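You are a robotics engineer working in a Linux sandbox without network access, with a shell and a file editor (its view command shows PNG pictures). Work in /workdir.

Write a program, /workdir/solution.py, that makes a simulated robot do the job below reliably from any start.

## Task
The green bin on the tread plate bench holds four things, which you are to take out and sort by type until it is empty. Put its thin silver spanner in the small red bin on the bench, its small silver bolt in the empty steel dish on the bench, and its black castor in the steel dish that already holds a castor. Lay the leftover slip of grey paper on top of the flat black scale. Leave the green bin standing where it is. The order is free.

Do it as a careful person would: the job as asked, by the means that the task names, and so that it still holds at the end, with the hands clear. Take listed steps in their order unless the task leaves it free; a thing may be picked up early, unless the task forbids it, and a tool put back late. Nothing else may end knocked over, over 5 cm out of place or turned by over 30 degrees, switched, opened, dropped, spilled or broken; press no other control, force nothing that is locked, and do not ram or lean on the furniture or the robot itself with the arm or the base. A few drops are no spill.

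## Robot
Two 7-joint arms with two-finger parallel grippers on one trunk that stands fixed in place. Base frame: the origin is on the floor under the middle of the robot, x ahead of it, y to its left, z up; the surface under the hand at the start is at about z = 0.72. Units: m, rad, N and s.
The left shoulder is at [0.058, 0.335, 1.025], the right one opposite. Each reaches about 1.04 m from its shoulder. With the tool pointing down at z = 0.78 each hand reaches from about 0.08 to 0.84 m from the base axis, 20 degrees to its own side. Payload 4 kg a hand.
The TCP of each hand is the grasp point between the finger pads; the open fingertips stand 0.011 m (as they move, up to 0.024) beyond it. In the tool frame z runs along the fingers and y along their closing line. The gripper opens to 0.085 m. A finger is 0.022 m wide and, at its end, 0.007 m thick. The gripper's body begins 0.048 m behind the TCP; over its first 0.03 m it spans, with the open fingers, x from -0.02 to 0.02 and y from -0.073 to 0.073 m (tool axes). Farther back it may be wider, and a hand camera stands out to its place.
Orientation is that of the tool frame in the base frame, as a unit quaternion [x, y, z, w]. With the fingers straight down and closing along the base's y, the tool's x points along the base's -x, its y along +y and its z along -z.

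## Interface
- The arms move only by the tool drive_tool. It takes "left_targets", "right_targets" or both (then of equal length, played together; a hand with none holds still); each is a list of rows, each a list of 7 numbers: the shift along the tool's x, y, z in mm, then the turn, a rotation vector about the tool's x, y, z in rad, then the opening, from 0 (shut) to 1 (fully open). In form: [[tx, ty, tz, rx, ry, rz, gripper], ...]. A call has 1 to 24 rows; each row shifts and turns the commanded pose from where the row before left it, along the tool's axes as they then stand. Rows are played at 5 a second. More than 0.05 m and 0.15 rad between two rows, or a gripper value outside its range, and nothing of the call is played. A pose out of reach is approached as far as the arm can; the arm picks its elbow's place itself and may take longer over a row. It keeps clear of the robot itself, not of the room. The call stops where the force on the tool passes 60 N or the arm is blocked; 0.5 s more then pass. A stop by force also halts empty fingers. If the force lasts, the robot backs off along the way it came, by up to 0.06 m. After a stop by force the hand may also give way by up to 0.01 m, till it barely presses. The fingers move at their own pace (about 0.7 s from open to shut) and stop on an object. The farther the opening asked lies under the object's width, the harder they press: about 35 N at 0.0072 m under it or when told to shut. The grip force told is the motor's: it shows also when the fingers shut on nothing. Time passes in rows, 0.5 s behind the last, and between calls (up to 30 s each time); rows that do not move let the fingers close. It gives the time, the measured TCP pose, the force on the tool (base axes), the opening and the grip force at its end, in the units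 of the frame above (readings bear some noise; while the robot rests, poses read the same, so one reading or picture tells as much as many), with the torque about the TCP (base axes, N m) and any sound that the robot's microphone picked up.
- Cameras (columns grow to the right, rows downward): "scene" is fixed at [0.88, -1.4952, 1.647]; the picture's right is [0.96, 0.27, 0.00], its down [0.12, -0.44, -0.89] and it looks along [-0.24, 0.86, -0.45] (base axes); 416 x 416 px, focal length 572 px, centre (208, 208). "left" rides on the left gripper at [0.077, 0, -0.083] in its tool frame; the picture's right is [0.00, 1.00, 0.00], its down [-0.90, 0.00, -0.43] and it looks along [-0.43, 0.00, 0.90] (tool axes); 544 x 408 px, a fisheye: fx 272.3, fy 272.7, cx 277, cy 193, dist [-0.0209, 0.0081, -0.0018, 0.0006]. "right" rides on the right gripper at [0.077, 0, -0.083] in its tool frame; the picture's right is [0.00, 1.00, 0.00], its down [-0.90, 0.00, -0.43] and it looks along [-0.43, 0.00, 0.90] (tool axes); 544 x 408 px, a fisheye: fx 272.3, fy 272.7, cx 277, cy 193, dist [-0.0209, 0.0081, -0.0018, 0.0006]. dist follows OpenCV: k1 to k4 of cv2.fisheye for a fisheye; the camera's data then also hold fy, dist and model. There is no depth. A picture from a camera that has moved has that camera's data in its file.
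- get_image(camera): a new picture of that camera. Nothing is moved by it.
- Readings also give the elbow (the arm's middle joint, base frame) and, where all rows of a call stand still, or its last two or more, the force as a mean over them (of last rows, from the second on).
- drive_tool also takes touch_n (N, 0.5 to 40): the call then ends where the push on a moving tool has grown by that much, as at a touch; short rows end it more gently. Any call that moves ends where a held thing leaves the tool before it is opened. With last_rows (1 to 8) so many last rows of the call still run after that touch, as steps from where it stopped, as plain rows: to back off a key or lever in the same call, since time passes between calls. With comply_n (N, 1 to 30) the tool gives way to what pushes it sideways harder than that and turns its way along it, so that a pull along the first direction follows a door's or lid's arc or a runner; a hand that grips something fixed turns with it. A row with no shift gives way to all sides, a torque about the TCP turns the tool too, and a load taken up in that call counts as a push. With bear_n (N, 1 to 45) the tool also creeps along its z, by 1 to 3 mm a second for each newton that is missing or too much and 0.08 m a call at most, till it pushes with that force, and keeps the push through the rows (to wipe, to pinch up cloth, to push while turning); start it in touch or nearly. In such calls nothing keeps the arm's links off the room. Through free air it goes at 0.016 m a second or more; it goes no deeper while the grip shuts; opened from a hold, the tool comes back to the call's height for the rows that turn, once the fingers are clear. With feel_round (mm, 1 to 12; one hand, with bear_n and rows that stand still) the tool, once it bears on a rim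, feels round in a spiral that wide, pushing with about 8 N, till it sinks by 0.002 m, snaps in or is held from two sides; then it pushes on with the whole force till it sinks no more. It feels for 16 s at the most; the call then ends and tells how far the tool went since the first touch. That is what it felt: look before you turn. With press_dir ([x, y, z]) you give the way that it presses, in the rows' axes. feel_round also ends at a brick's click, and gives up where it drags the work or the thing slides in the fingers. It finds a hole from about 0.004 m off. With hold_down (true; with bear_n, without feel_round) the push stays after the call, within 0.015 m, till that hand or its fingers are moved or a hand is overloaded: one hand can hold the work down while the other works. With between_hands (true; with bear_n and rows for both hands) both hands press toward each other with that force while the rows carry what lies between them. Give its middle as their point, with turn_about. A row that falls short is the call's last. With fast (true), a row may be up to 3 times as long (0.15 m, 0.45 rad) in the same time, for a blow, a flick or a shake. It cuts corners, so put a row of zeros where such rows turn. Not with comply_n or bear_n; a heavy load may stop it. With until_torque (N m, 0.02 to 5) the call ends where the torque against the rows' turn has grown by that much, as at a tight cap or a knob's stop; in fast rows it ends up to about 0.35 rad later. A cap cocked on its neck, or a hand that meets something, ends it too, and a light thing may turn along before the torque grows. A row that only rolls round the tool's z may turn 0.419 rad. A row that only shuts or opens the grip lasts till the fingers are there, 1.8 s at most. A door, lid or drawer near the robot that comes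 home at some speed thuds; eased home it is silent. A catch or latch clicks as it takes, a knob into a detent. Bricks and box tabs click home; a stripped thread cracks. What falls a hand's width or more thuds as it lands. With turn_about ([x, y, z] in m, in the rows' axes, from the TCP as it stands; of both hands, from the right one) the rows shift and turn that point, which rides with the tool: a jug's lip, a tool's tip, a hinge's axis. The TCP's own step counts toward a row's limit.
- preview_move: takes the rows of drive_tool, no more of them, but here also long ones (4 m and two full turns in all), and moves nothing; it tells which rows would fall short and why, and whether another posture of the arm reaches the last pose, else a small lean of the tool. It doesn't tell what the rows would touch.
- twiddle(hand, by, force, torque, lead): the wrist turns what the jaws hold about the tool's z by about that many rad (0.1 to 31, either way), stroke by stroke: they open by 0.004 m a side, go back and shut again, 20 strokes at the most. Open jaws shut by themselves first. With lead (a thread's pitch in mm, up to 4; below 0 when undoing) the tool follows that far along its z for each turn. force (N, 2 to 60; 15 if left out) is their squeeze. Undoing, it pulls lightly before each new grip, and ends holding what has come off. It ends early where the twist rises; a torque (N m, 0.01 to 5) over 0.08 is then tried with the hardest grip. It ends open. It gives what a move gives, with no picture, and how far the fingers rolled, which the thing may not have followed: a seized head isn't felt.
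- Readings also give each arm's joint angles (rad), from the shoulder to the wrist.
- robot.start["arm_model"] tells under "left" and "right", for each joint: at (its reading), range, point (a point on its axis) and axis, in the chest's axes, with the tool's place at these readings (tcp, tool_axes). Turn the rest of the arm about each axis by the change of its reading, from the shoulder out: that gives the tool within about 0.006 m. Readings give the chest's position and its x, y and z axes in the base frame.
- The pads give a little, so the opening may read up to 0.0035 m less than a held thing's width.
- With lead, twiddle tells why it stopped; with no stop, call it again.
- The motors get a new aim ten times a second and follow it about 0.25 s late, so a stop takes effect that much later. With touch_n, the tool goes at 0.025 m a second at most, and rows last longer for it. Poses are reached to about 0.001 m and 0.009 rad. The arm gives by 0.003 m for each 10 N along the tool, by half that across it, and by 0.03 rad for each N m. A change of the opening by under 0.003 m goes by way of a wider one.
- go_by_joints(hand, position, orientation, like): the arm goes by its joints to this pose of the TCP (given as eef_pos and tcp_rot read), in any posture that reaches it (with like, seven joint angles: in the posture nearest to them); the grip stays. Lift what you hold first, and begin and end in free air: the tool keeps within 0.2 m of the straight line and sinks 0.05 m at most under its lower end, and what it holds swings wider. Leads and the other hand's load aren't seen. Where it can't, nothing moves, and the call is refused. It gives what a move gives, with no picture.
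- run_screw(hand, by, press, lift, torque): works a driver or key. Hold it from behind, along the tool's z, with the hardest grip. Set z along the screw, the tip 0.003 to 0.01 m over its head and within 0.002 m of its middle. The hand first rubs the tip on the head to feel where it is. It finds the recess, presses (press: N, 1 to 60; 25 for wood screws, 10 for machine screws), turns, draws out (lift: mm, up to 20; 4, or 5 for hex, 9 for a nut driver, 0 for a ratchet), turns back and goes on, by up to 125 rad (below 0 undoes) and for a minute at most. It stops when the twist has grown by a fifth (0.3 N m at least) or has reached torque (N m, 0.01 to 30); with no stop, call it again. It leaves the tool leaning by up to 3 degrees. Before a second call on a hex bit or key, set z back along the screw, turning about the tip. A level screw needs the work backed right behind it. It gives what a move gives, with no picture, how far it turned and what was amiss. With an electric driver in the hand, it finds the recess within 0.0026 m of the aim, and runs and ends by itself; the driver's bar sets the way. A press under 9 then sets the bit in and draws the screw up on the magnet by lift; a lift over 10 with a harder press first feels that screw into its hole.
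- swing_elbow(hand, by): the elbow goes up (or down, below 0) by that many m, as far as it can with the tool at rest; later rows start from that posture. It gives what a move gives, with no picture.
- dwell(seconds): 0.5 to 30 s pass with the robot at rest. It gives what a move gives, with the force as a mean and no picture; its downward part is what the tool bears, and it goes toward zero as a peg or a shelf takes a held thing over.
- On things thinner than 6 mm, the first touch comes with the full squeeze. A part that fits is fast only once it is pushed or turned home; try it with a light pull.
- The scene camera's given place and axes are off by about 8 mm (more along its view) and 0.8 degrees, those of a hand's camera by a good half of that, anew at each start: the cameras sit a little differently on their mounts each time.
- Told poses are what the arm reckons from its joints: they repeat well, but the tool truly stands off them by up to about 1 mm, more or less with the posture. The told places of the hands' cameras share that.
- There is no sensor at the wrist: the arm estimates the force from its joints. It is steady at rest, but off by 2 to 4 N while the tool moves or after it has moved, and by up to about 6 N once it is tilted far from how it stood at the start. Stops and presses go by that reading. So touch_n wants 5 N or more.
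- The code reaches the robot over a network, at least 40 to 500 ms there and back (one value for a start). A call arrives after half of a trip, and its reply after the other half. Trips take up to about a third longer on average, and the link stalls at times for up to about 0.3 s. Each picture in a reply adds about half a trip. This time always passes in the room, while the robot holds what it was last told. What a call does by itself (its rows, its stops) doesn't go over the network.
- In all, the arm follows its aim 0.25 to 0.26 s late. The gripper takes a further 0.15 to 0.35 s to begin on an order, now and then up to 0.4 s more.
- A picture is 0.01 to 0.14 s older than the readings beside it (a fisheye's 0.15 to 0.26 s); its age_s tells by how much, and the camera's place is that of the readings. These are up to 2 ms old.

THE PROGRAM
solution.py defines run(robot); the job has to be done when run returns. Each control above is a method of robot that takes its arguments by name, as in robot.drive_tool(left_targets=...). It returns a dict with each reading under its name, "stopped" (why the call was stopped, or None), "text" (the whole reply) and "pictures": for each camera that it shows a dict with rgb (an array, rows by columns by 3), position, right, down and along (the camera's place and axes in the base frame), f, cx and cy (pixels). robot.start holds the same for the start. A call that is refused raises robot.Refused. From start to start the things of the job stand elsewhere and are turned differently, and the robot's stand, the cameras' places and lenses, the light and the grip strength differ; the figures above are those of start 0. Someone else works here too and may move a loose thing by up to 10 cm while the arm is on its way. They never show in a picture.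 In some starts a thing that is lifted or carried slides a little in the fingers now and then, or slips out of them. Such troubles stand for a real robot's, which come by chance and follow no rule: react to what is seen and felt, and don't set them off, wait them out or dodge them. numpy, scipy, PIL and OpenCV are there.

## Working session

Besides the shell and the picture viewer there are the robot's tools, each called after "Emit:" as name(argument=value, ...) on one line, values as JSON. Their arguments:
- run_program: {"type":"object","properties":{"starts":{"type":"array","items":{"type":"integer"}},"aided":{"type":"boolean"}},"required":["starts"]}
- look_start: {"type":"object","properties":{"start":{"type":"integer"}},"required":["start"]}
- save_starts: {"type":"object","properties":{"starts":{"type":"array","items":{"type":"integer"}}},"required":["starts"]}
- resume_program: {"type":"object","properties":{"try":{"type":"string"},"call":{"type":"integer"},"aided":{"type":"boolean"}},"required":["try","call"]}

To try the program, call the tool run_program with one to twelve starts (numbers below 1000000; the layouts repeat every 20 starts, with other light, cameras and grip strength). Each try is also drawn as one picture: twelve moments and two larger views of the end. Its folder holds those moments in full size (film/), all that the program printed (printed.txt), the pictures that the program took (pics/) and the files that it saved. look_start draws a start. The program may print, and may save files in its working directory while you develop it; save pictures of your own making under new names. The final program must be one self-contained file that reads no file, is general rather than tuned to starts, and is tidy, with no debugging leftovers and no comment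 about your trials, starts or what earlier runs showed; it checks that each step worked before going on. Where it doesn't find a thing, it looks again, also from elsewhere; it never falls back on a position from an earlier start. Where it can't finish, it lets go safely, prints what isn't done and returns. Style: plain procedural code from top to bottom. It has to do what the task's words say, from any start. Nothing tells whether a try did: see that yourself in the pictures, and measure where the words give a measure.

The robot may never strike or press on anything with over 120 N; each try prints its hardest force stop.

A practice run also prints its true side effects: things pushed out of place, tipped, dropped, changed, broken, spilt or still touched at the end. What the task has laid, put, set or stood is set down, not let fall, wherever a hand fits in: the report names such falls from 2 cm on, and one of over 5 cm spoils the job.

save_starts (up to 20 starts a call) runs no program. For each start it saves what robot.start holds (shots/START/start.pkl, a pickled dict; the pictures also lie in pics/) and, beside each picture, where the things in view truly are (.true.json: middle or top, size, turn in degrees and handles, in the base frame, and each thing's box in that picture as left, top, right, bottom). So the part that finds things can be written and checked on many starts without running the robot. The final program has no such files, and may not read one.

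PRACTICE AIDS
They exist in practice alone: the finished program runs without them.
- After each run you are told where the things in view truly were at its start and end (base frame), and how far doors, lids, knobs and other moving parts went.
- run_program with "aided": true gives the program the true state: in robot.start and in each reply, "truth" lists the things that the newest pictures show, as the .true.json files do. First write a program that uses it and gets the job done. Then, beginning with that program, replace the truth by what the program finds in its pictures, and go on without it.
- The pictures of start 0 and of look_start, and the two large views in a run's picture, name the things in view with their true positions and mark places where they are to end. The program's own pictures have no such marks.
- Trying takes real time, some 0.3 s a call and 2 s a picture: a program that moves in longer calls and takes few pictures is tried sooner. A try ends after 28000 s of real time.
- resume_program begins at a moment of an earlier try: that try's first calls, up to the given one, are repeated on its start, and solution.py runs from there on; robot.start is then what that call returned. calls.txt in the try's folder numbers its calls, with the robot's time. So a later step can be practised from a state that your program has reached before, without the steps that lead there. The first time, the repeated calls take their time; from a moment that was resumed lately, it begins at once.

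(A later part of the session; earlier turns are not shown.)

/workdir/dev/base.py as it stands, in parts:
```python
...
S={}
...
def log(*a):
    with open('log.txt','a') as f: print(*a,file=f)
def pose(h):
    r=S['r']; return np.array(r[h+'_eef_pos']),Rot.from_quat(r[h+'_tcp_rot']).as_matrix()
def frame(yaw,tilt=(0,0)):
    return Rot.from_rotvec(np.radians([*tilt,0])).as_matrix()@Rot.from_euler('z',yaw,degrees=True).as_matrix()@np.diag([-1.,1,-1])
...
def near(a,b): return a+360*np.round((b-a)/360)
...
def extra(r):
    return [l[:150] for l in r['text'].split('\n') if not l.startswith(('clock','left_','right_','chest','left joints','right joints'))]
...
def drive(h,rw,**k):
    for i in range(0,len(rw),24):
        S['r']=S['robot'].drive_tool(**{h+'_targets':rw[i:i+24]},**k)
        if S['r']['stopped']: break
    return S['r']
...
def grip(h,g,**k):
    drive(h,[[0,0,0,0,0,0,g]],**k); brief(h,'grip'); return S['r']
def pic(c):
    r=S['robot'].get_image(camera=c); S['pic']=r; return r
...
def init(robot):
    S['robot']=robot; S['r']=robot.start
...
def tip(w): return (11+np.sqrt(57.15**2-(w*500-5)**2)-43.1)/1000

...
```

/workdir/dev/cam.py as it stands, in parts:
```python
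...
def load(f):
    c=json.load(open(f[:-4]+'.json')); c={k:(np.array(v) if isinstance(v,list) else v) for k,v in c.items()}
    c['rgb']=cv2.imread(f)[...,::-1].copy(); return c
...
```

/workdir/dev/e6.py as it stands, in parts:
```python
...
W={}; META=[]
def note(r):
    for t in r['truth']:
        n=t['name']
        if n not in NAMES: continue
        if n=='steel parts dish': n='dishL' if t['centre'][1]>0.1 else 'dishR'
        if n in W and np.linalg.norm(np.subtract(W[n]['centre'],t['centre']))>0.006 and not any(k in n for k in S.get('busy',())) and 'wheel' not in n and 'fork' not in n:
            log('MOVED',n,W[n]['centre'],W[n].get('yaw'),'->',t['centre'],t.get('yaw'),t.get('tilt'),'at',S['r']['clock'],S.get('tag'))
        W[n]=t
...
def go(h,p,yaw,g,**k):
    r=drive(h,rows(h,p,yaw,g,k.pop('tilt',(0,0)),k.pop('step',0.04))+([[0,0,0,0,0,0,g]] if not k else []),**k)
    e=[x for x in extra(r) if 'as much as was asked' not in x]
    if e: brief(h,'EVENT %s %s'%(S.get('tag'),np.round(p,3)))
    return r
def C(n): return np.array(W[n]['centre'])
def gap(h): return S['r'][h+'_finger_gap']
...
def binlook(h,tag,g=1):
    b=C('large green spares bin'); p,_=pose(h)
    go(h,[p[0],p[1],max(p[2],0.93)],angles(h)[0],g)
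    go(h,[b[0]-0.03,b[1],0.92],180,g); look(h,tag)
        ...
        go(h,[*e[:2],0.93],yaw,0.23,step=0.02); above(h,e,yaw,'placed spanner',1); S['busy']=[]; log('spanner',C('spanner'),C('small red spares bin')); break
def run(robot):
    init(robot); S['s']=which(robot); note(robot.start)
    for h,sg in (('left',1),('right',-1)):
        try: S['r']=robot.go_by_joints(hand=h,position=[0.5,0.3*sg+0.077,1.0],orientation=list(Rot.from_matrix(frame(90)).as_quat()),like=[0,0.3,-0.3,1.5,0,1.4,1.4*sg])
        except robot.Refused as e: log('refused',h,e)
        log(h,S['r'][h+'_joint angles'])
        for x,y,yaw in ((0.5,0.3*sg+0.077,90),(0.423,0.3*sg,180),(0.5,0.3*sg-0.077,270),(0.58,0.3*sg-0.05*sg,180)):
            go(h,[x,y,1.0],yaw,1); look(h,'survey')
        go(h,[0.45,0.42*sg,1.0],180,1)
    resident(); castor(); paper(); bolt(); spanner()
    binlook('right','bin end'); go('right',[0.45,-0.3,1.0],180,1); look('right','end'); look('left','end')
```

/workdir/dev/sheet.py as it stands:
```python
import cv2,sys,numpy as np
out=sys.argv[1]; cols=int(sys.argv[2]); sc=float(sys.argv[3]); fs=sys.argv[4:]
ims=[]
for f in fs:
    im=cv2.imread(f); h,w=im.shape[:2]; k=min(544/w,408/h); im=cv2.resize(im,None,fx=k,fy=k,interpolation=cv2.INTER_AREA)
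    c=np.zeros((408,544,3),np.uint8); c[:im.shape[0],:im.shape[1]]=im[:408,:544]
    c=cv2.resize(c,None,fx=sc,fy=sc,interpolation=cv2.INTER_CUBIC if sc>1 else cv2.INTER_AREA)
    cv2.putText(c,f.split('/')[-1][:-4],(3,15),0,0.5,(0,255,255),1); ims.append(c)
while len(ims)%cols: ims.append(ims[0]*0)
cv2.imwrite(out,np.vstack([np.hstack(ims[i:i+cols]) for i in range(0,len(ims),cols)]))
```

```bash
cd /workdir/runs; for s in 9 17 1 3; do echo "== $s"; grep -vE 'EVENT|LOST|^left|^right' 007_start$s/log.txt | cut -c1-200 | tail -n 22; done; ls 007_start9 007_start9/pics | head -120 | tr '\n' ' '
```

```text
== 9
set t=99.5 [0.7217 0.306  0.7934] yaw 270.3 [-0.1  0.1] F [1.2, -1.0, 0.4] gap 0.0297 gf 36.9 ['stopped in row 15 (left hand): TOUCH']
grip t=100.8 [0.721  0.3057 0.7932] yaw 270.3 [-0.1  0.1] F [0.0, -2.5, 0.9] gap 0.0409 gf 0.1 []
castor {'name': 'bare castor', 'centre': [0.721, 0.321, 0.736], 'size': [0.05, 0.05, 0.004], 'yaw': -89.0, 'tilt': 0, 'foot_top_z': [0.734, 0.738]} [0.75  0.32  0.741]
held t=126.3 [0.4864 0.1181 0.9362] yaw 141.7 [0.  0.1] F [-0.3, -1.4, 1.0] gap 0.0 gf 29.8 []
carried t=128.3 [0.4955 0.2602 0.9397] yaw 141.7 [-0.  0.] F [-1.1, -1.2, 0.5] gap 0.0 gf 30.0 []
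held t=152.2 [0.4908 0.121  0.9373] yaw 144.3 [0.1 0.1] F [0.5, -1.8, 0.1] gap 0.0017 gf 6.1 []
carried t=154.2 [0.4959 0.2596 0.9405] yaw 144.7 [ 0.1 -0. ] F [0.0, -3.1, 2.3] gap 0.0017 gf 5.6 []
paper [0.486, 0.345, 0.742] 0.754 0.97 [0.496 0.36  0.729]
grip t=187.2 [ 0.4841 -0.0247  0.748 ] yaw 270.3 [0.2 0. ] F [1.4, -2.2, -2.3] gap 0.0112 gf 37.0 []
held t=189.1 [ 0.4845 -0.0266  0.8904] yaw 269.8 [0.1 0.1] F [1.1, -1.4, -1.2] gap 0.0112 gf 36.6 []
carried t=191.3 [ 0.5367 -0.2033  0.8906] yaw 269.9 [-0.2 -0.1] F [1.9, -0.8, -2.1] gap 0.0099 gf 37.1 []
grip t=197.0 [ 0.5374 -0.2024  0.7579] yaw 270.0 [ 0.2 -0.1] F [1.4, -1.8, -0.2] gap 0.0257 gf 0.0 []
bolt [ 0.539 -0.203  0.738] [ 0.537 -0.203  0.741]
grip t=223.6 [0.5208 0.0253 0.7489] yaw 270.2 [0.2 0. ] F [0.9, 1.5, -3.3] gap 0.0135 gf 37.0 []
held t=225.9 [0.5211 0.0249 0.9197] yaw 270.2 [ 0.3 -0.2] F [-0.2, -1.5, 0.2] gap 0.0 gf 30.1 ['stopped in row 8 (right hand): the held thing left the tool']
carried t=230.7 [ 0.4779 -0.4248  0.9296] yaw 140.1 [ 0.2 -0.2] F [3.6, -1.9, -1.0] gap 0.0 gf 29.3 []
grip t=253.8 [0.5054 0.0226 0.7492] yaw 270.8 [0. 0.] F [1.4, -2.8, -2.9] gap 0.0135 gf 36.9 []
held t=255.9 [0.5065 0.024  0.8902] yaw 270.9 [ 0.3 -0.2] F [1.5, -1.8, 1.2] gap 0.0 gf 28.6 ['stopped in row 7 (right hand): the held thing left the tool']
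carried t=260.7 [ 0.4775 -0.4263  0.9275] yaw 140.0 [-0.  0.] F [1.9, -1.3, -2.0] gap 0.0 gf 28.9 []
grip t=283.0 [0.5063 0.023  0.7494] yaw 270.6 [ 0.2 -0.2] F [0.0, -0.4, -0.9] gap 0.0135 gf 36.7 []
held t=285.3 [0.5057 0.0231 0.9299] yaw 271.2 [ 0.  -0.3] F [1.2, -0.2, -2.4] gap 0.0 gf 27.5 ['heard: thud']
carried t=286.4 [0.5063 0.0222 0.9296] yaw 270.6 [-0.2 -0.3] F [0.5, -0.9, 0.2] gap 0.0 gf 27.6 ['stopped in row 1 (right hand): the held thing left the tool']
== 17
held t=96.6 [0.425  0.0377 0.9501] yaw 269.4 [-0.  -0.2] F [-0.4, 0.0, -1.3] gap 0.0296 gf 39.2 []
carried t=101.1 [0.6195 0.2692 0.8805] yaw 270.3 [-0.1  0.1] F [-0.5, -0.6, -1.9] gap 0.0296 gf 38.9 []
set t=106.8 [0.6722 0.3066 0.7932] yaw 269.8 [0.1 0.2] F [0.7, -0.1, -0.2] gap 0.0296 gf 38.6 ['stopped in row 15 (left hand): TOUCH']
grip t=108.4 [0.672  0.3065 0.7931] yaw 269.8 [-0.3  0. ] F [-0.2, 0.2, -1.0] gap 0.0409 gf 0.1 []
castor {'name': 'bare castor', 'centre': [0.672, 0.32, 0.736], 'size': [0.05, 0.05, 0.004], 'yaw': -88.0, 'tilt': 0, 'foot_top_z': [0.734, 0.738]} [0.7   0.32  0.741]
held t=139.9 [0.4355 0.1168 0.9365] yaw 142.4 [0.1 0.1] F [-0.1, 0.0, -1.3] gap 0.0015 gf 4.1 []
carried t=142.6 [0.5042 0.3201 0.9397] yaw 141.8 [0.  0.1] F [0.8, -0.2, -0.9] gap 0.0015 gf 4.0 []
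paper [0.491, 0.406, 0.743] 0.754 0.96 [0.503 0.42  0.729]
grip t=178.0 [ 0.4345 -0.0257  0.7485] yaw 269.8 [ 0.4 -0.1] F [1.5, -0.2, 0.2] gap 0.0112 gf 38.5 []
held t=180.1 [ 0.4346 -0.0257  0.8903] yaw 270.2 [-0.2 -0. ] F [0.9, 0.5, 0.1] gap 0.0112 gf 39.0 []
carried t=182.3 [ 0.47   -0.17    0.8898] yaw 269.8 [-0.1 -0.1] F [-1.3, 0.6, 0.5] gap 0.0112 gf 38.7 []
grip t=188.4 [ 0.4699 -0.1692  0.7584] yaw 269.8 [-0.1  0.1] F [0.8, -0.1, 1.5] gap 0.0256 gf 0.1 []
bolt [ 0.47  -0.169  0.738] [ 0.47  -0.17   0.741]
grip t=215.4 [0.4717 0.0248 0.7493] yaw 270.2 [0.1 0.2] F [-0.5, 0.7, 0.7] gap 0.03 gf 35.1 []
held t=217.9 [0.4712 0.0249 0.9302] yaw 270.2 [0.1 0.2] F [1.0, -0.4, 0.7] gap 0.03 gf 35.6 []
carried t=220.8 [ 0.4596 -0.2341  0.9299] yaw 228.9 [ 0.1 -0.5] F [-0.3, 0.1, 1.3] gap 0.0 gf 29.9 ['stopped in row 8 (right hand): the held thing left the tool']
grip t=243.5 [0.4531 0.0014 0.7497] yaw 253.0 [-0.1 -0.1] F [0.7, -0.4, 0.1] gap 0.0141 gf 39.4 []
held t=246.1 [0.4522 0.0023 0.9307] yaw 253.0 [ 0.1 -0.1] F [0.1, -0.5, -0.1] gap 0.0 gf 31.1 ['heard: thud', 'stopped in row 8 (right hand): the held thing left the tool']
carried t=249.9 [ 0.4534 -0.4067  0.929 ] yaw 202.0 [ 0.  -0.2] F [0.5, 0.5, 0.8] gap 0.0 gf 31.2 []
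grip t=272.4 [0.4394 0.0165 0.7495] yaw 253.2 [0. 0.] F [1.6, -0.5, 1.7] gap 0.0137 gf 39.0 []
held t=274.9 [0.439  0.0168 0.9252] yaw 253.2 [ 0.2 -0.3] F [1.8, 0.1, 2.0] gap 0.0 gf 31.0 ['stopped in row 8 (right hand): the held thing left the tool']
carried t=278.5 [ 0.4538 -0.4066  0.93  ] yaw 202.1 [ 0.1 -0.1] F [-0.3, -1.1, 1.9] gap 0.0 gf 31.4 []
== 1
grip t=93.0 [0.5262 0.0364 0.7833] yaw 269.4 [-0.2  0.1] F [0.0, -0.4, 0.9] gap 0.0295 gf 25.6 []
held t=95.1 [0.5265 0.0368 0.9505] yaw 269.5 [0.1 0.2] F [-1.0, -0.2, -0.2] gap 0.0295 gf 25.8 []
carried t=99.5 [0.7196 0.27   0.88  ] yaw 270.0 [0.3 0.2] F [0.0, -0.6, -0.6] gap 0.0295 gf 26.0 []
set t=102.7 [0.7718 0.3062 0.8591] yaw 270.0 [-0.1 -0.1] F [-0.3, -0.5, 1.1] gap 0.0295 gf 25.5 ['stopped in row 3 (left hand): TOUCH']
grip t=104.1 [0.7719 0.3062 0.8593] yaw 270.0 [-0.1 -0.1] F [-0.2, -0.4, 1.3] gap 0.0408 gf 0.1 []
castor {'name': 'bare castor', 'centre': [0.771, 0.338, 0.755], 'size': [0.05, 0.05, 0.004], 'yaw': -22.0, 'tilt': 52, 'foot_top_z': [0.734, 0.776]} [0.8   0.32  0.741]
held t=134.9 [0.5367 0.1173 0.9356] yaw 141.7 [0.2 0.2] F [1.9, 0.7, 1.5] gap 0.0016 gf 2.9 []
carried t=137.5 [0.5516 0.3296 0.9399] yaw 141.7 [0.1 0.3] F [0.1, -1.2, -0.4] gap 0.0016 gf 2.4 []
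paper [0.557, 0.439, 0.742] 0.753 0.96 [0.551 0.43  0.729]
grip t=170.9 [ 0.534  -0.0252  0.749 ] yaw 269.8 [-0.  -0.2] F [0.1, 0.8, -0.7] gap 0.0112 gf 25.8 []
held t=172.9 [ 0.5362 -0.0268  0.8902] yaw 270.4 [0.2 0.3] F [0.1, -0.3, -1.6] gap 0.0112 gf 26.1 []
carried t=175.2 [ 0.5834 -0.1881  0.8896] yaw 270.0 [-0.1 -0.1] F [-0.2, 1.3, 0.7] gap 0.0112 gf 25.6 []
grip t=181.5 [ 0.5845 -0.1865  0.7589] yaw 270.0 [-0.1 -0.1] F [-0.5, 0.7, -1.9] gap 0.026 gf 0.1 []
bolt [ 0.584 -0.187  0.738] [ 0.584 -0.187  0.741]
grip t=208.9 [0.571  0.0252 0.7499] yaw 270.2 [ 0.1 -0.1] F [-1.0, 1.9, -1.7] gap 0.0137 gf 25.8 []
held t=211.6 [0.5708 0.0255 0.9301] yaw 270.2 [ 0.1 -0.1] F [1.3, -0.7, 1.1] gap 0.0 gf 21.0 ['stopped in row 8 (right hand): the held thing left the tool']
carried t=215.2 [ 0.5813 -0.4098  0.929 ] yaw 239.0 [ 0.3 -0.2] F [0.8, -1.9, -0.7] gap 0.0 gf 21.3 []
grip t=238.0 [0.5559 0.023  0.7498] yaw 271.1 [ 0.1 -0.1] F [-1.3, 1.2, -0.3] gap 0.0137 gf 26.2 []
held t=240.4 [0.5558 0.0248 0.9299] yaw 271.1 [-0.1  0.1] F [-0.1, 0.6, 0.2] gap 0.0137 gf 25.7 []
carried t=244.1 [ 0.5803 -0.4097  0.9306] yaw 238.8 [ 0.1 -0.1] F [0.7, -0.2, -2.8] gap 0.0132 gf 25.3 []
grip t=255.1 [ 0.5804 -0.4089  0.7627] yaw 239.2 [-0.2  0.1] F [0.5, -2.0, -1.3] gap 0.0192 gf 0.0 []
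spanner [ 0.58  -0.41   0.728] [ 0.581 -0.409  0.77 ]
== 3
shifted t=67.2 [0.7768 0.3055 0.7948] yaw 257.4 [0.  0.2] F [0.3, -0.1, -2.9] gap 0.0296 gf 40.8 []
grip t=70.5 [0.7763 0.305  0.7926] yaw 257.5 [0.1 0.1] F [0.0, -0.4, 0.9] gap 0.0507 gf 0.0 []
resident {'name': 'far brake castor', 'centre': [0.78, 0.32, 0.736], 'size': [0.05, 0.05, 0.004], 'yaw': -91.0, 'tilt': 0, 'foot_top_z': [0.734, 0.738]} -11.6
grip t=88.2 [0.4757 0.0369 0.7833] yaw 269.7 [ 0.1 -0.1] F [0.0, -0.6, -0.9] gap 0.0296 gf 40.6 []
held t=90.2 [0.4763 0.0373 0.9507] yaw 269.7 [ 0.1 -0.1] F [-1.0, -0.1, -2.6] gap 0.0296 gf 41.1 []
carried t=94.4 [0.6696 0.27   0.8803] yaw 270.0 [0.2 0.5] F [-0.1, -0.8, -2.9] gap 0.0296 gf 41.3 []
set t=99.9 [0.7211 0.3056 0.7932] yaw 270.0 [ 0.  -0.2] F [-0.1, -0.4, 1.0] gap 0.0296 gf 40.6 ['stopped in row 15 (left hand): TOUCH']
grip t=101.2 [0.721  0.3056 0.7932] yaw 270.0 [ 0.  -0.2] F [-0.2, -0.7, 0.9] gap 0.0408 gf 0.1 []
castor {'name': 'bare castor', 'centre': [0.721, 0.32, 0.736], 'size': [0.05, 0.05, 0.004], 'yaw': -91.0, 'tilt': 0, 'foot_top_z': [0.734, 0.738]} [0.75  0.32  0.741]
held t=131.1 [0.4851 0.1163 0.9348] yaw 141.9 [0.1 0.1] F [-1.7, 0.6, -0.8] gap 0.0017 gf 6.3 []
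carried t=133.3 [0.4852 0.2797 0.9405] yaw 141.5 [0.  0.1] F [0.5, -0.8, -0.2] gap 0.0017 gf 6.3 []
paper [0.474, 0.365, 0.742] 0.754 0.98 [0.484 0.379 0.729]
grip t=165.9 [ 0.4843 -0.0256  0.7478] yaw 269.8 [0.  0.2] F [-0.4, 0.0, -0.2] gap 0.0112 gf 40.9 []
held t=167.7 [ 0.4835 -0.0262  0.89  ] yaw 270.3 [ 0.1 -0.2] F [0.5, -0.3, -0.8] gap 0.0112 gf 41.2 []
carried t=169.7 [ 0.5195 -0.1707  0.8894] yaw 269.9 [-0.2 -0.1] F [-0.1, -0.4, -0.3] gap 0.0112 gf 41.0 []
grip t=175.4 [ 0.5206 -0.1694  0.7577] yaw 269.8 [ 0.2 -0.1] F [0.6, 0.3, 0.1] gap 0.0255 gf 0.1 []
bolt [ 0.522 -0.17   0.738] [ 0.52  -0.17   0.741]
grip t=202.5 [0.5217 0.0251 0.749 ] yaw 270.2 [ 0.  -0.3] F [-0.3, 0.8, 0.3] gap 0.0136 gf 40.4 []
held t=204.8 [0.5215 0.0248 0.9303] yaw 270.0 [0.2 0.1] F [-0.8, -0.3, -1.5] gap 0.0136 gf 40.6 []
carried t=208.4 [ 0.4851 -0.4256  0.9314] yaw 213.0 [-0.5  0.3] F [-0.6, 0.0, -1.1] gap 0.0136 gf 40.6 []
grip t=218.9 [ 0.4859 -0.4239  0.7613] yaw 213.0 [0.2 0.3] F [0.8, -1.4, -1.3] gap 0.019 gf 0.1 []
spanner [ 0.485 -0.426  0.728] [ 0.486 -0.425  0.77 ]
007_start9: calls.txt film film.png log.txt meta.pkl pics printed.txt solution.py  007_start9/pics: 000_left.json 000_left.png 000_right.json 000_right.png 000_scene.json 000_scene.png 003_left.json 003_left.png 006_left.json 006_left.png 008_left.json 008_left.png 011_left.json 011_left.png 016_right.json 016_right.png 018_right.json 018_right.png 021_right.json 021_right.png 024_right.json 024_right.png 029_left.json 029_left.png 033_left.json 033_left.png 035_left.json 035_left.png 039_left.json 039_left.png 046_left.json 046_left.png 051_left.json 051_left.png 055_left.json 055_left.png 060_left.json 060_left.png 064_left.json 064_left.png 070_left.json 070_left.png 075_left.json 075_left.png 079_left.json 079_left.png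 084_left.json 084_left.png 087_left.json 087_left.png 089_left.json 089_left.png 093_left.json 093_left.png 098_left.json 098_left.png 100_left.json 100_left.png 107_left.json 107_left.png 112_right.json 112_right.png 116_right.json 116_right.png 121_right.json 121_right.png 124_right.json 124_right.png 129_right.json 129_right.png 133_right.json 133_right.png 136_right.json 136_right.png 142_right.json 142_right.png 145_right.json 145_right.png 147_right.json 147_right.png 151_right.json 151_right.png 156_right.json 156_right.png 159_right.json 159_right.png 161_right.json 161_right.png 164_right.json 164_right.png 170_right.json 170_right.png 172_right.json 172_right.png 174_right.json 174_right.png 177_right.json 177_right.png 180_right.json 180_right.png 181_left.json 181_left.png 
```

```bash
cd /workdir; cat > dev/tags.py <<'E'
import pickle,glob,sys,os
def tags(run):
    m=pickle.load(open(run+'/meta.pkl','rb')); fs=[f for f in sorted(glob.glob(run+'/pics/*.png')) if not os.path.basename(f).startswith('000')]
    for a,f in zip(m,fs): a['file']=f
    return m
if __name__=='__main__':
    for a in tags(sys.argv[1]):
        if any(k in a['tag'] for k in sys.argv[2:]): print(a['file'])
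E
python3 dev/sheet.py dev/s.png 3 1 $(python3 dev/tags.py runs/007_start17 spanner | head -6) $(python3 dev/tags.py runs/007_start3 spanner | head -3)
```

```text
(no output)
```

View /workdir/dev/s.png

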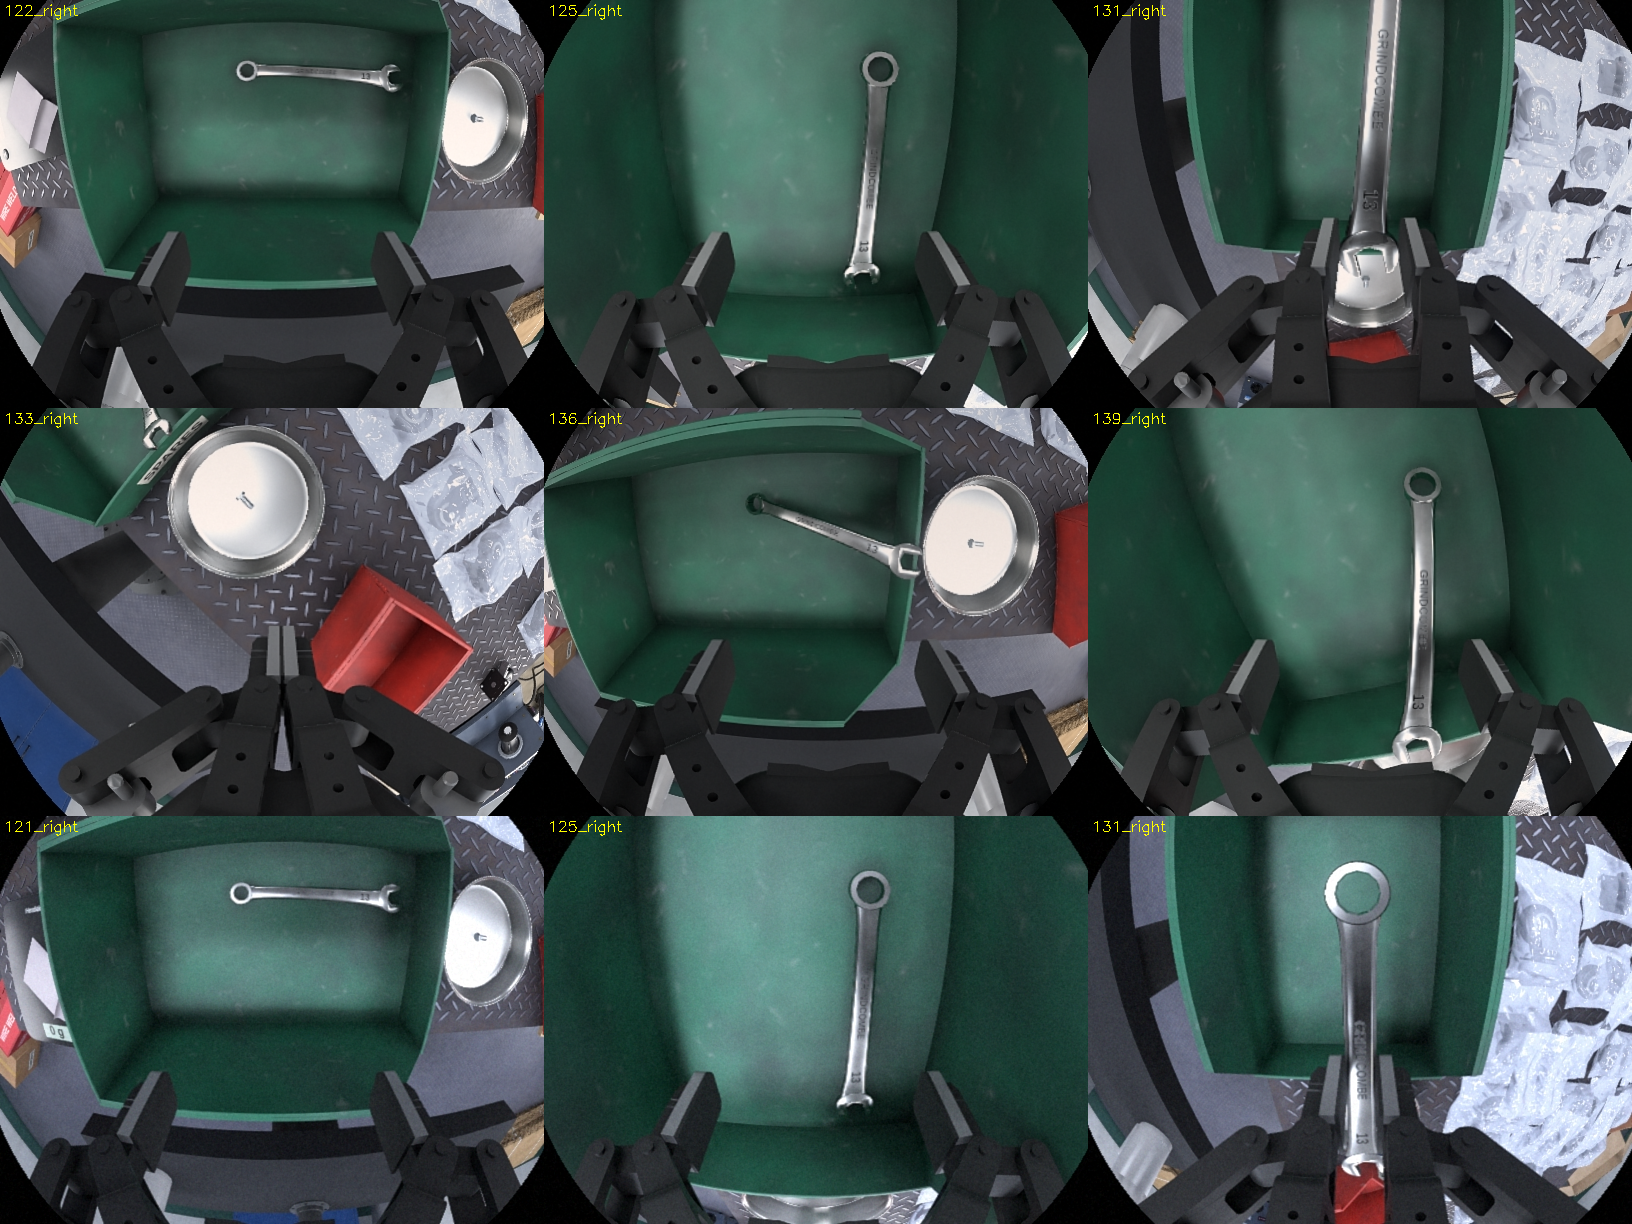

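```bash
cd /workdir; python3 dev/sheet.py dev/s.png 4 0.75 $(python3 dev/tags.py runs/007_start10 paper | tail -4) $(python3 dev/tags.py runs/007_start9 paper | sed -n '2,5p') $(python3 dev/tags.py runs/007_start9 paper | tail -4); python3 - <<'E'
import sys; sys.path.insert(0,'dev')
from tags import tags
for s in (10,9):
  for a in tags(f'runs/007_start{s}'):
    if 'paper' in a['tag']: t=a['truth']['paper scrap']; print(s,a['tag'],a['pos'],a['gap'],t['centre'],t['top_z'],t['lies_open'])
E
grep -E 'held|carried' runs/007_start10/log.txt | cut -c1-150
```

```text
10 bin paper [0.4728, 0.0208, 0.9201] 0.0848 [0.505, 0.09, 0.724] 0.725 1.0
10 near paper [0.5056, 0.0894, 0.7994] 0.0172 [0.505, 0.09, 0.724] 0.725 1.0
10 held paper [0.5049, 0.0898, 0.9366] 0.0016 [0.503, 0.094, 0.914] 0.951 0.72
10 carry paper [0.4753, 0.27, 0.9393] 0.0016 [0.473, 0.274, 0.918] 0.954 0.71
10 placed paper [0.4443, 0.3699, 0.9103] 0.0852 [0.469, 0.366, 0.747] 0.782 0.79
9 bin paper [0.4745, 0.0701, 0.9205] 0.0851 [0.505, 0.14, 0.724] 0.725 1.0
9 near paper [0.4862, 0.1164, 0.7995] 0.0168 [0.505, 0.14, 0.724] 0.725 1.0
9 held paper [0.4864, 0.1181, 0.9362] 0.0 [0.509, 0.145, 0.725] 0.726 1.0
9 carry paper [0.4955, 0.2602, 0.9397] 0.0 [0.509, 0.145, 0.725] 0.726 1.0
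9 fallen paper [0.4801, 0.1443, 0.9494] 0.0851 [0.509, 0.145, 0.725] 0.726 1.0
9 near paper [0.4915, 0.1214, 0.799] 0.0172 [0.509, 0.145, 0.725] 0.726 1.0
9 held paper [0.4908, 0.121, 0.9373] 0.0017 [0.503, 0.137, 0.893] 0.92 0.74
9 carry paper [0.4959, 0.2596, 0.9405] 0.0017 [0.508, 0.276, 0.896] 0.923 0.75
9 placed paper [0.4482, 0.3354, 0.9093] 0.0851 [0.486, 0.345, 0.742] 0.754 0.97
held t=91.0 [ 0.4753 -0.0145  0.9503] yaw 269.4 [ 0.2 -0.1] F [-0.5, -0.7, -0.7] gap 0.0296 gf 39.8 []
carried t=95.3 [0.6697 0.2193 0.8806] yaw 270.2 [0.1 0.2] F [1.0, -1.3, -1.4] gap 0.0296 gf 39.7 []
held t=128.9 [0.5049 0.0898 0.9366] yaw 141.9 [0.1 0.6] F [0.5, -0.1, 0.4] gap 0.0016 gf 39.9 []
carried t=131.2 [0.4753 0.27   0.9393] yaw 141.7 [ 0.2 -0.1] F [-0.2, -0.9, 1.4] gap 0.0016 gf 39.7 []
held t=167.1 [ 0.4852 -0.0767  0.8897] yaw 269.8 [0.3 0.2] F [0.1, 0.7, -0.4] gap 0.0112 gf 39.9 []
carried t=169.1 [ 0.5205 -0.2202  0.8904] yaw 269.8 [-0.4 -0.1] F [1.3, 0.4, 1.7] gap 0.0112 gf 40.0 []
held t=204.3 [ 0.5219 -0.0257  0.931 ] yaw 269.8 [-0.  -0.2] F [1.1, -0.6, -1.7] gap 0.0136 gf 40.2 []
carried t=208.1 [ 0.492  -0.4923  0.9282] yaw 255.3 [0.2 0.3] F [-0.4, 0.1, 0.7] gap 0.0136 gf 39.8 []
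```

View /workdir/dev/s.png

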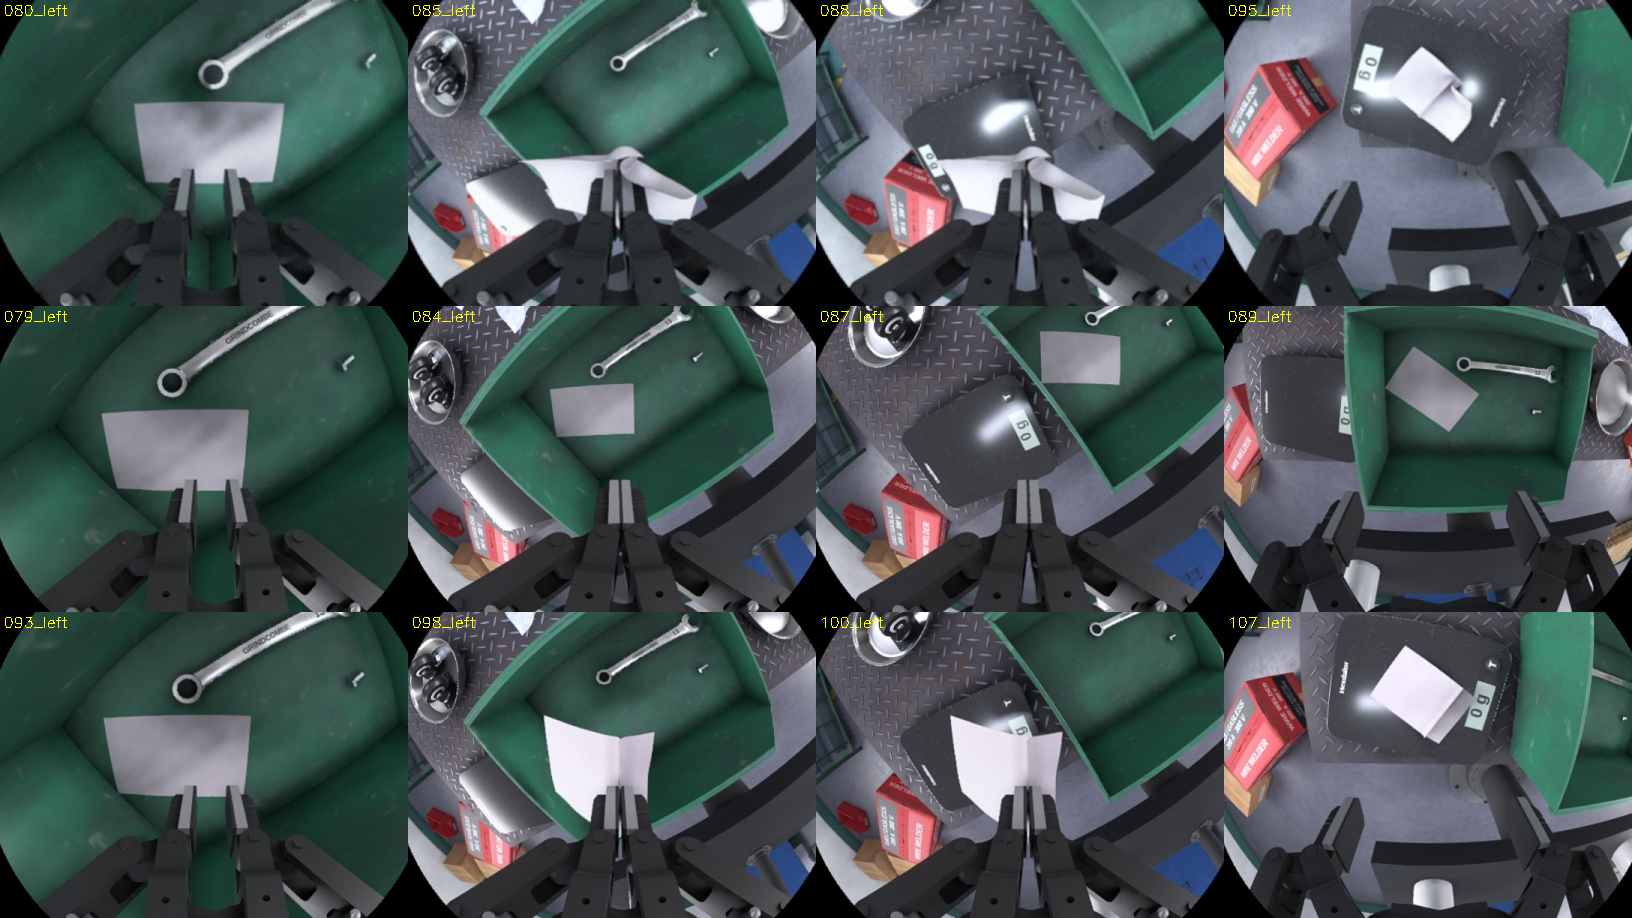

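```bash
cd /workdir
python3 - <<'E'
s=open('/workdir/dev/e6.py').read()
s=s[:s.index('def run(robot)')]
s+='''
def rel(h,n,tag):
    r=pic(h); note(r); p,R=pose(h); t=W[n]
    log(tag,'t=%.1f'%S['r']['clock'],p.round(3),'rel',((np.array(t['centre'])-p)@R*1000).round(0),'tilt',t['tilt'],'yaw',t.get('yaw'),'gap',gap(h),S['r'][h+'_gripper_force'],[e[:60] for e in extra(S['r'])])
def run(robot):
    init(robot); S['s']=1; note(robot.start); S['busy']=['castor','spanner','paper']
    for h,sg in (('left',1),('right',-1)):
        S['r']=robot.go_by_joints(hand=h,position=[0.45,0.4*sg,1.0],orientation=list(Rot.from_matrix(frame(180)).as_quat()),like=[0,0.3,-0.3,1.5,0,1.4,0])
    h='left'; binlook(h,'b'); w=C('bare castor wheel'); b=C('large green spares bin')
    go(h,[w[0],w[1],0.92],270,0.7); go(h,[w[0],w[1],w[2]+0.002],270,0.7,step=0.02,touch_n=10); grip(h,0); rel(h,'bare castor','gripped')
    for z in (0.82,0.87,0.92,0.96): go(h,[w[0],w[1],z],270,0); rel(h,'bare castor','up')
    for k in range(6): go(h,[b[0],b[1]+0.1*(k%2)-0.03,0.96],270,0); rel(h,'bare castor','carry')
    sc=C('kitchen scale'); go(h,[b[0]-0.06,b[1]+0.19,0.96],270,0); rel(h,'bare castor','carry')
    go(h,[b[0]+0.14,b[1]+0.2,0.96],270,0); go(h,[b[0]+0.14,b[1]+0.2,0.82],270,0); go(h,[b[0]+0.14,b[1]+0.2,0.75],270,0,step=0.005,touch_n=5); grip(h,0.6); go(h,[b[0]+0.14,b[1]+0.2,0.95],270,0.6)
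    go(h,[0.45,0.42,1.0],180,1)
    h='right'
    for k in range(8):
        binlook(h,'b'); p=C('spanner'); yaw=near(W['spanner']['yaw'],270)
        if abs(yaw-270)>90: yaw-=180
        o=frame(yaw)[:,1]; q=p+o*np.clip((b-p)@o,-0.029,0.029); mode=k%2
        g0=1 if k==0 else min(1,(0.035+2*np.linalg.norm(q-p))/0.085)
        go(h,[*q[:2],0.92],yaw,g0); go(h,[*q[:2],0.77],yaw,g0,step=0.02,touch_n=10)
        go(h,[*q[:2],0.72],yaw,g0,step=0.004,touch_n=5); ws=np.linspace(0.085*g0,0.02,12)
        drive(h,[[0,0,-1.0,0,0,0,g0]]+[[0,0,-1000*(tip(b_)-tip(a_)),0,0,0,b_/0.085] for a_,b_ in zip(ws,ws[1:])])
        if mode:
            go(h,[*q[:2],0.72],yaw,0.02/0.085,step=0.002,touch_n=6); drive(h,[[0,0,0,0,0,0,0.02/0.085]]*2+[[0,0,0,0,0,0,0]]*4,bear_n=6)
        else: grip(h,0)
        rel(h,'spanner','gripped mode %d'%mode)
        for x,z in ((0,0.78),(0,0.82),(0,0.86),(0,0.90),(0.05,0.90),(0,0.90),(0.05,0.90),(0,0.90)):
            go(h,[b[0] if z>0.8 else q[0],q[1]+x,z],yaw,0); rel(h,'spanner','  up')
            if gap(h)<0.003: break
        else:
            go(h,[b[0]+0.01,q[1],0.76],yaw,0); go(h,[b[0]+0.01,q[1],0.72],yaw,0,step=0.004,touch_n=5); grip(h,0.4)
'''
open('/workdir/dev/e7.py','w').write(s)
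E
cat dev/base.py dev/e7.py > solution.py
```

```text
(no output)
```

Emit:
run_program(starts=[9,17], aided=true)

```text
start 9: the program ran to its end; ended at 405 s after 265 calls; force stops 0; side effects: none; picture: runs/008_start9/film.png
truly, at the start (base frame, m): bare castor middle [0.476, 0.051, 0.726], turned -89.0 degrees; steel parts dish middle [0.75, 0.32, 0.741], turned -90.0 degrees; spanner middle [0.55, 0.025, 0.728], turned -90.0 degrees; small red spares bin middle [0.478, -0.425, 0.77], turned -130.0 degrees; castor bolt middle [0.485, -0.026, 0.728], turned -90.0 degrees; steel parts dish middle [0.537, -0.203, 0.741], turned 175.0 degrees; paper scrap middle [0.505, 0.14, 0.724], its own corners [[0.513, 0.21, 0.724], [0.439, 0.116, 0.724], [0.498, 0.069, 0.724], [0.572, 0.164, 0.724]], 100% lying open; kitchen scale middle [0.496, 0.36, 0.729], turned -13.0 degrees; bare castor wheel middle [0.476, 0.037, 0.765], turned to -0.5 degrees (shut 0.0, open 360.0); large green spares bin middle [0.505, 0.07, 0.79], turned 0.0 degrees; bare castor fork middle [0.476, 0.046, 0.746], turned to -1.3 degrees (shut 0.0, open 360.0); kitchen scale tare button middle [0.53, 0.264, 0.739], slid to -0.0 (shut 0.0, open 0.002); bagged castor middle [0.71, -0.045, 0.745], turned -5.0 degrees; full polythene bag middle [0.714, -0.061, 0.74]; castor fork middle [0.713, -0.065, 0.74], turned to -1.2 degrees (shut 0.0, open 360.0); frontmost empty polythene bag of the heap middle [0.758, -0.107, 0.777]
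truly, at the end (base frame, m): bare castor middle [0.645, 0.284, 0.722], turned -90.0 degrees; steel parts dish middle [0.75, 0.32, 0.741], turned -90.0 degrees; spanner middle [0.517, 0.013, 0.728], turned -83.0 degrees; small red spares bin middle [0.478, -0.425, 0.77], turned -130.0 degrees; steel parts dish middle [0.537, -0.203, 0.741], turned 175.0 degrees; paper scrap middle [0.49, 0.149, 0.724], its own corners [[0.513, 0.215, 0.724], [0.42, 0.14, 0.724], [0.467, 0.082, 0.724], [0.561, 0.157, 0.724]], 100% lying open; kitchen scale middle [0.496, 0.36, 0.729], turned -13.0 degrees; large green spares bin middle [0.505, 0.07, 0.79], turned 0.0 degrees; bagged castor middle [0.71, -0.045, 0.745], turned -5.0 degrees; castor fork middle [0.713, -0.065, 0.74], turned to -1.2 degrees (shut 0.0, open 360.0); full polythene bag middle [0.714, -0.061, 0.74]; castor wheel middle [0.72, 0.078, 0.736], turned to -0.1 degrees (shut 0.0, open 360.0); castor fork middle [0.728, 0.059, 0.74], turned to -1.6 degrees (shut 0.0, open 360.0); castor out of the front left bag of the heap middle [0.731, 0.04, 0.745], turned 176.0 degrees; tool drawer middle [0.542, 0.17, 0.599], slid to 0.0 (shut 0.0, open 0.34); front left full polythene bag of the heap middle [0.731, 0.083, 0.741]
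truly, parts that move: bare castor wheel turns from 0 (shut) to 360 (open) degrees: -0.5 at the start, -2.3 to -0.5 on the way, -1.8 at the end; bare castor fork turns from 0 (shut) to 360 (open) degrees: -1.3 at the start, -1.3 to -0.2 on the way, -0.2 at the end; kitchen scale tare button slides from 0 (shut) to 2 (open) mm: -0 at the start, -0 to -0 on the way, -0 at the end; castor fork turns from 0 (shut) to 360 (open) degrees: -1.2 at the start, -1.6 to -1.2 on the way, -1.6 at the end; far brake castor wheel turns from 0 (shut) to 360 (open) degrees: 0.1 at the start, 0.1 to 0.1 on the way, 0.1 at the end; far brake castor fork turns from 0 (shut) to 360 (open) degrees: -12.6 at the start, -12.6 to -12.6 on the way, -12.6 at the end; far brake castor pedal turns from 0 (shut) to 24 (open) degrees: -0 at the start, -0 to -0 on the way, -0 at the end; castor wheel turns from 0 (shut) to 360 (open) degrees: -0.4 at the start, -0.4 to -0.1 on the way, -0.1 at the end

start 17: the program ran to its end; ended at 402 s after 233 calls; force stops 0; side effects: none; picture: runs/008_start17/film.png
truly, at the start (base frame, m): bare castor middle [0.426, 0.051, 0.726], turned -89.0 degrees; steel parts dish middle [0.7, 0.32, 0.741], turned -90.0 degrees; spanner middle [0.5, 0.025, 0.728], turned -90.0 degrees; small red spares bin middle [0.454, -0.406, 0.77], turned -68.0 degrees; castor bolt middle [0.435, -0.026, 0.728], turned -90.0 degrees; steel parts dish middle [0.47, -0.17, 0.741], turned -90.0 degrees; paper scrap middle [0.455, 0.14, 0.724], its own corners [[0.463, 0.21, 0.724], [0.389, 0.116, 0.724], [0.448, 0.07, 0.724], [0.522, 0.164, 0.724]], 100% lying open; kitchen scale middle [0.503, 0.42, 0.729], turned -173.0 degrees; bare castor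 wheel middle [0.426, 0.037, 0.765], turned to -0.5 degrees (shut 0.0, open 360.0); large green spares bin middle [0.455, 0.07, 0.79], turned 0.0 degrees; bare castor fork middle [0.426, 0.046, 0.746], turned to -1.3 degrees (shut 0.0, open 360.0); far brake castor wheel middle [0.697, 0.306, 0.775], turned to 0.1 degrees (shut 0.0, open 360.0); far brake castor pedal middle [0.693, 0.287, 0.746], turned to -0.0 degrees (shut 0.0, open 24.0); far brake castor fork middle [0.699, 0.315, 0.756], turned to -12.6 degrees (shut 0.0, open 360.0); bagged castor middle [0.66, -0.045, 0.745], turned -5.0 degrees; frontmost empty polythene bag of the heap middle [0.708, -0.107, 0.777]
truly, at the end (base frame, m): bare castor middle [0.594, 0.284, 0.722], turned -90.0 degrees; steel parts dish middle [0.7, 0.32, 0.741], turned -90.0 degrees; spanner middle [0.461, 0.015, 0.728], turned -84.0 degrees; small red spares bin middle [0.454, -0.406, 0.77], turned -68.0 degrees; castor bolt middle [0.434, -0.026, 0.728], turned -90.0 degrees; steel parts dish middle [0.47, -0.17, 0.741], turned -90.0 degrees; paper scrap middle [0.429, 0.14, 0.724], its own corners [[0.451, 0.207, 0.724], [0.359, 0.13, 0.724], [0.406, 0.073, 0.724], [0.499, 0.149, 0.724]], 100% lying open; kitchen scale middle [0.503, 0.42, 0.729], turned -173.0 degrees; large green spares bin middle [0.454, 0.07, 0.79], turned 0.0 degrees; bagged castor middle [0.66, -0.045, 0.745], turned -5.0 degrees; castor fork middle [0.663, -0.065, 0.74], turned to -1.2 degrees (shut 0.0, open 360.0); full polythene bag middle [0.664, -0.06, 0.74]; castor wheel middle [0.67, 0.078, 0.736], turned to -0.1 degrees (shut 0.0, open 360.0); castor out of the front left bag of the heap middle [0.681, 0.04, 0.745], turned 176.0 degrees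; castor fork middle [0.678, 0.059, 0.74], turned to -1.6 degrees (shut 0.0, open 360.0); front left full polythene bag of the heap middle [0.68, 0.083, 0.741]
truly, parts that move: bare castor wheel turns from 0 (shut) to 360 (open) degrees: -0.5 at the start, -2.5 to 0.1 on the way, 0.1 at the end; bare castor fork turns from 0 (shut) to 360 (open) degrees: -1.3 at the start, -1.3 to -0.7 on the way, -0.7 at the end; far brake castor wheel turns from 0 (shut) to 360 (open) degrees: 0.1 at the start, 0.1 to 0.1 on the way, 0.1 at the end; far brake castor pedal turns from 0 (shut) to 24 (open) degrees: -0 at the start, -0 to -0 on the way, -0 at the end; far brake castor fork turns from 0 (shut) to 360 (open) degrees: -12.6 at the start, -12.6 to -12.6 on the way, -12.6 at the end; kitchen scale tare button slides from 0 (shut) to 2 (open) mm: -0 at the start, -0 to -0 on the way, -0 at the end; castor wheel turns from 0 (shut) to 360 (open) degrees: -0.4 at the start, -0.4 to -0.1 on the way, -0.1 at the end; castor fork turns from 0 (shut) to 360 (open) degrees: -1.5 at the start, -1.5 to -1.5 on the way, -1.5 at the end
```

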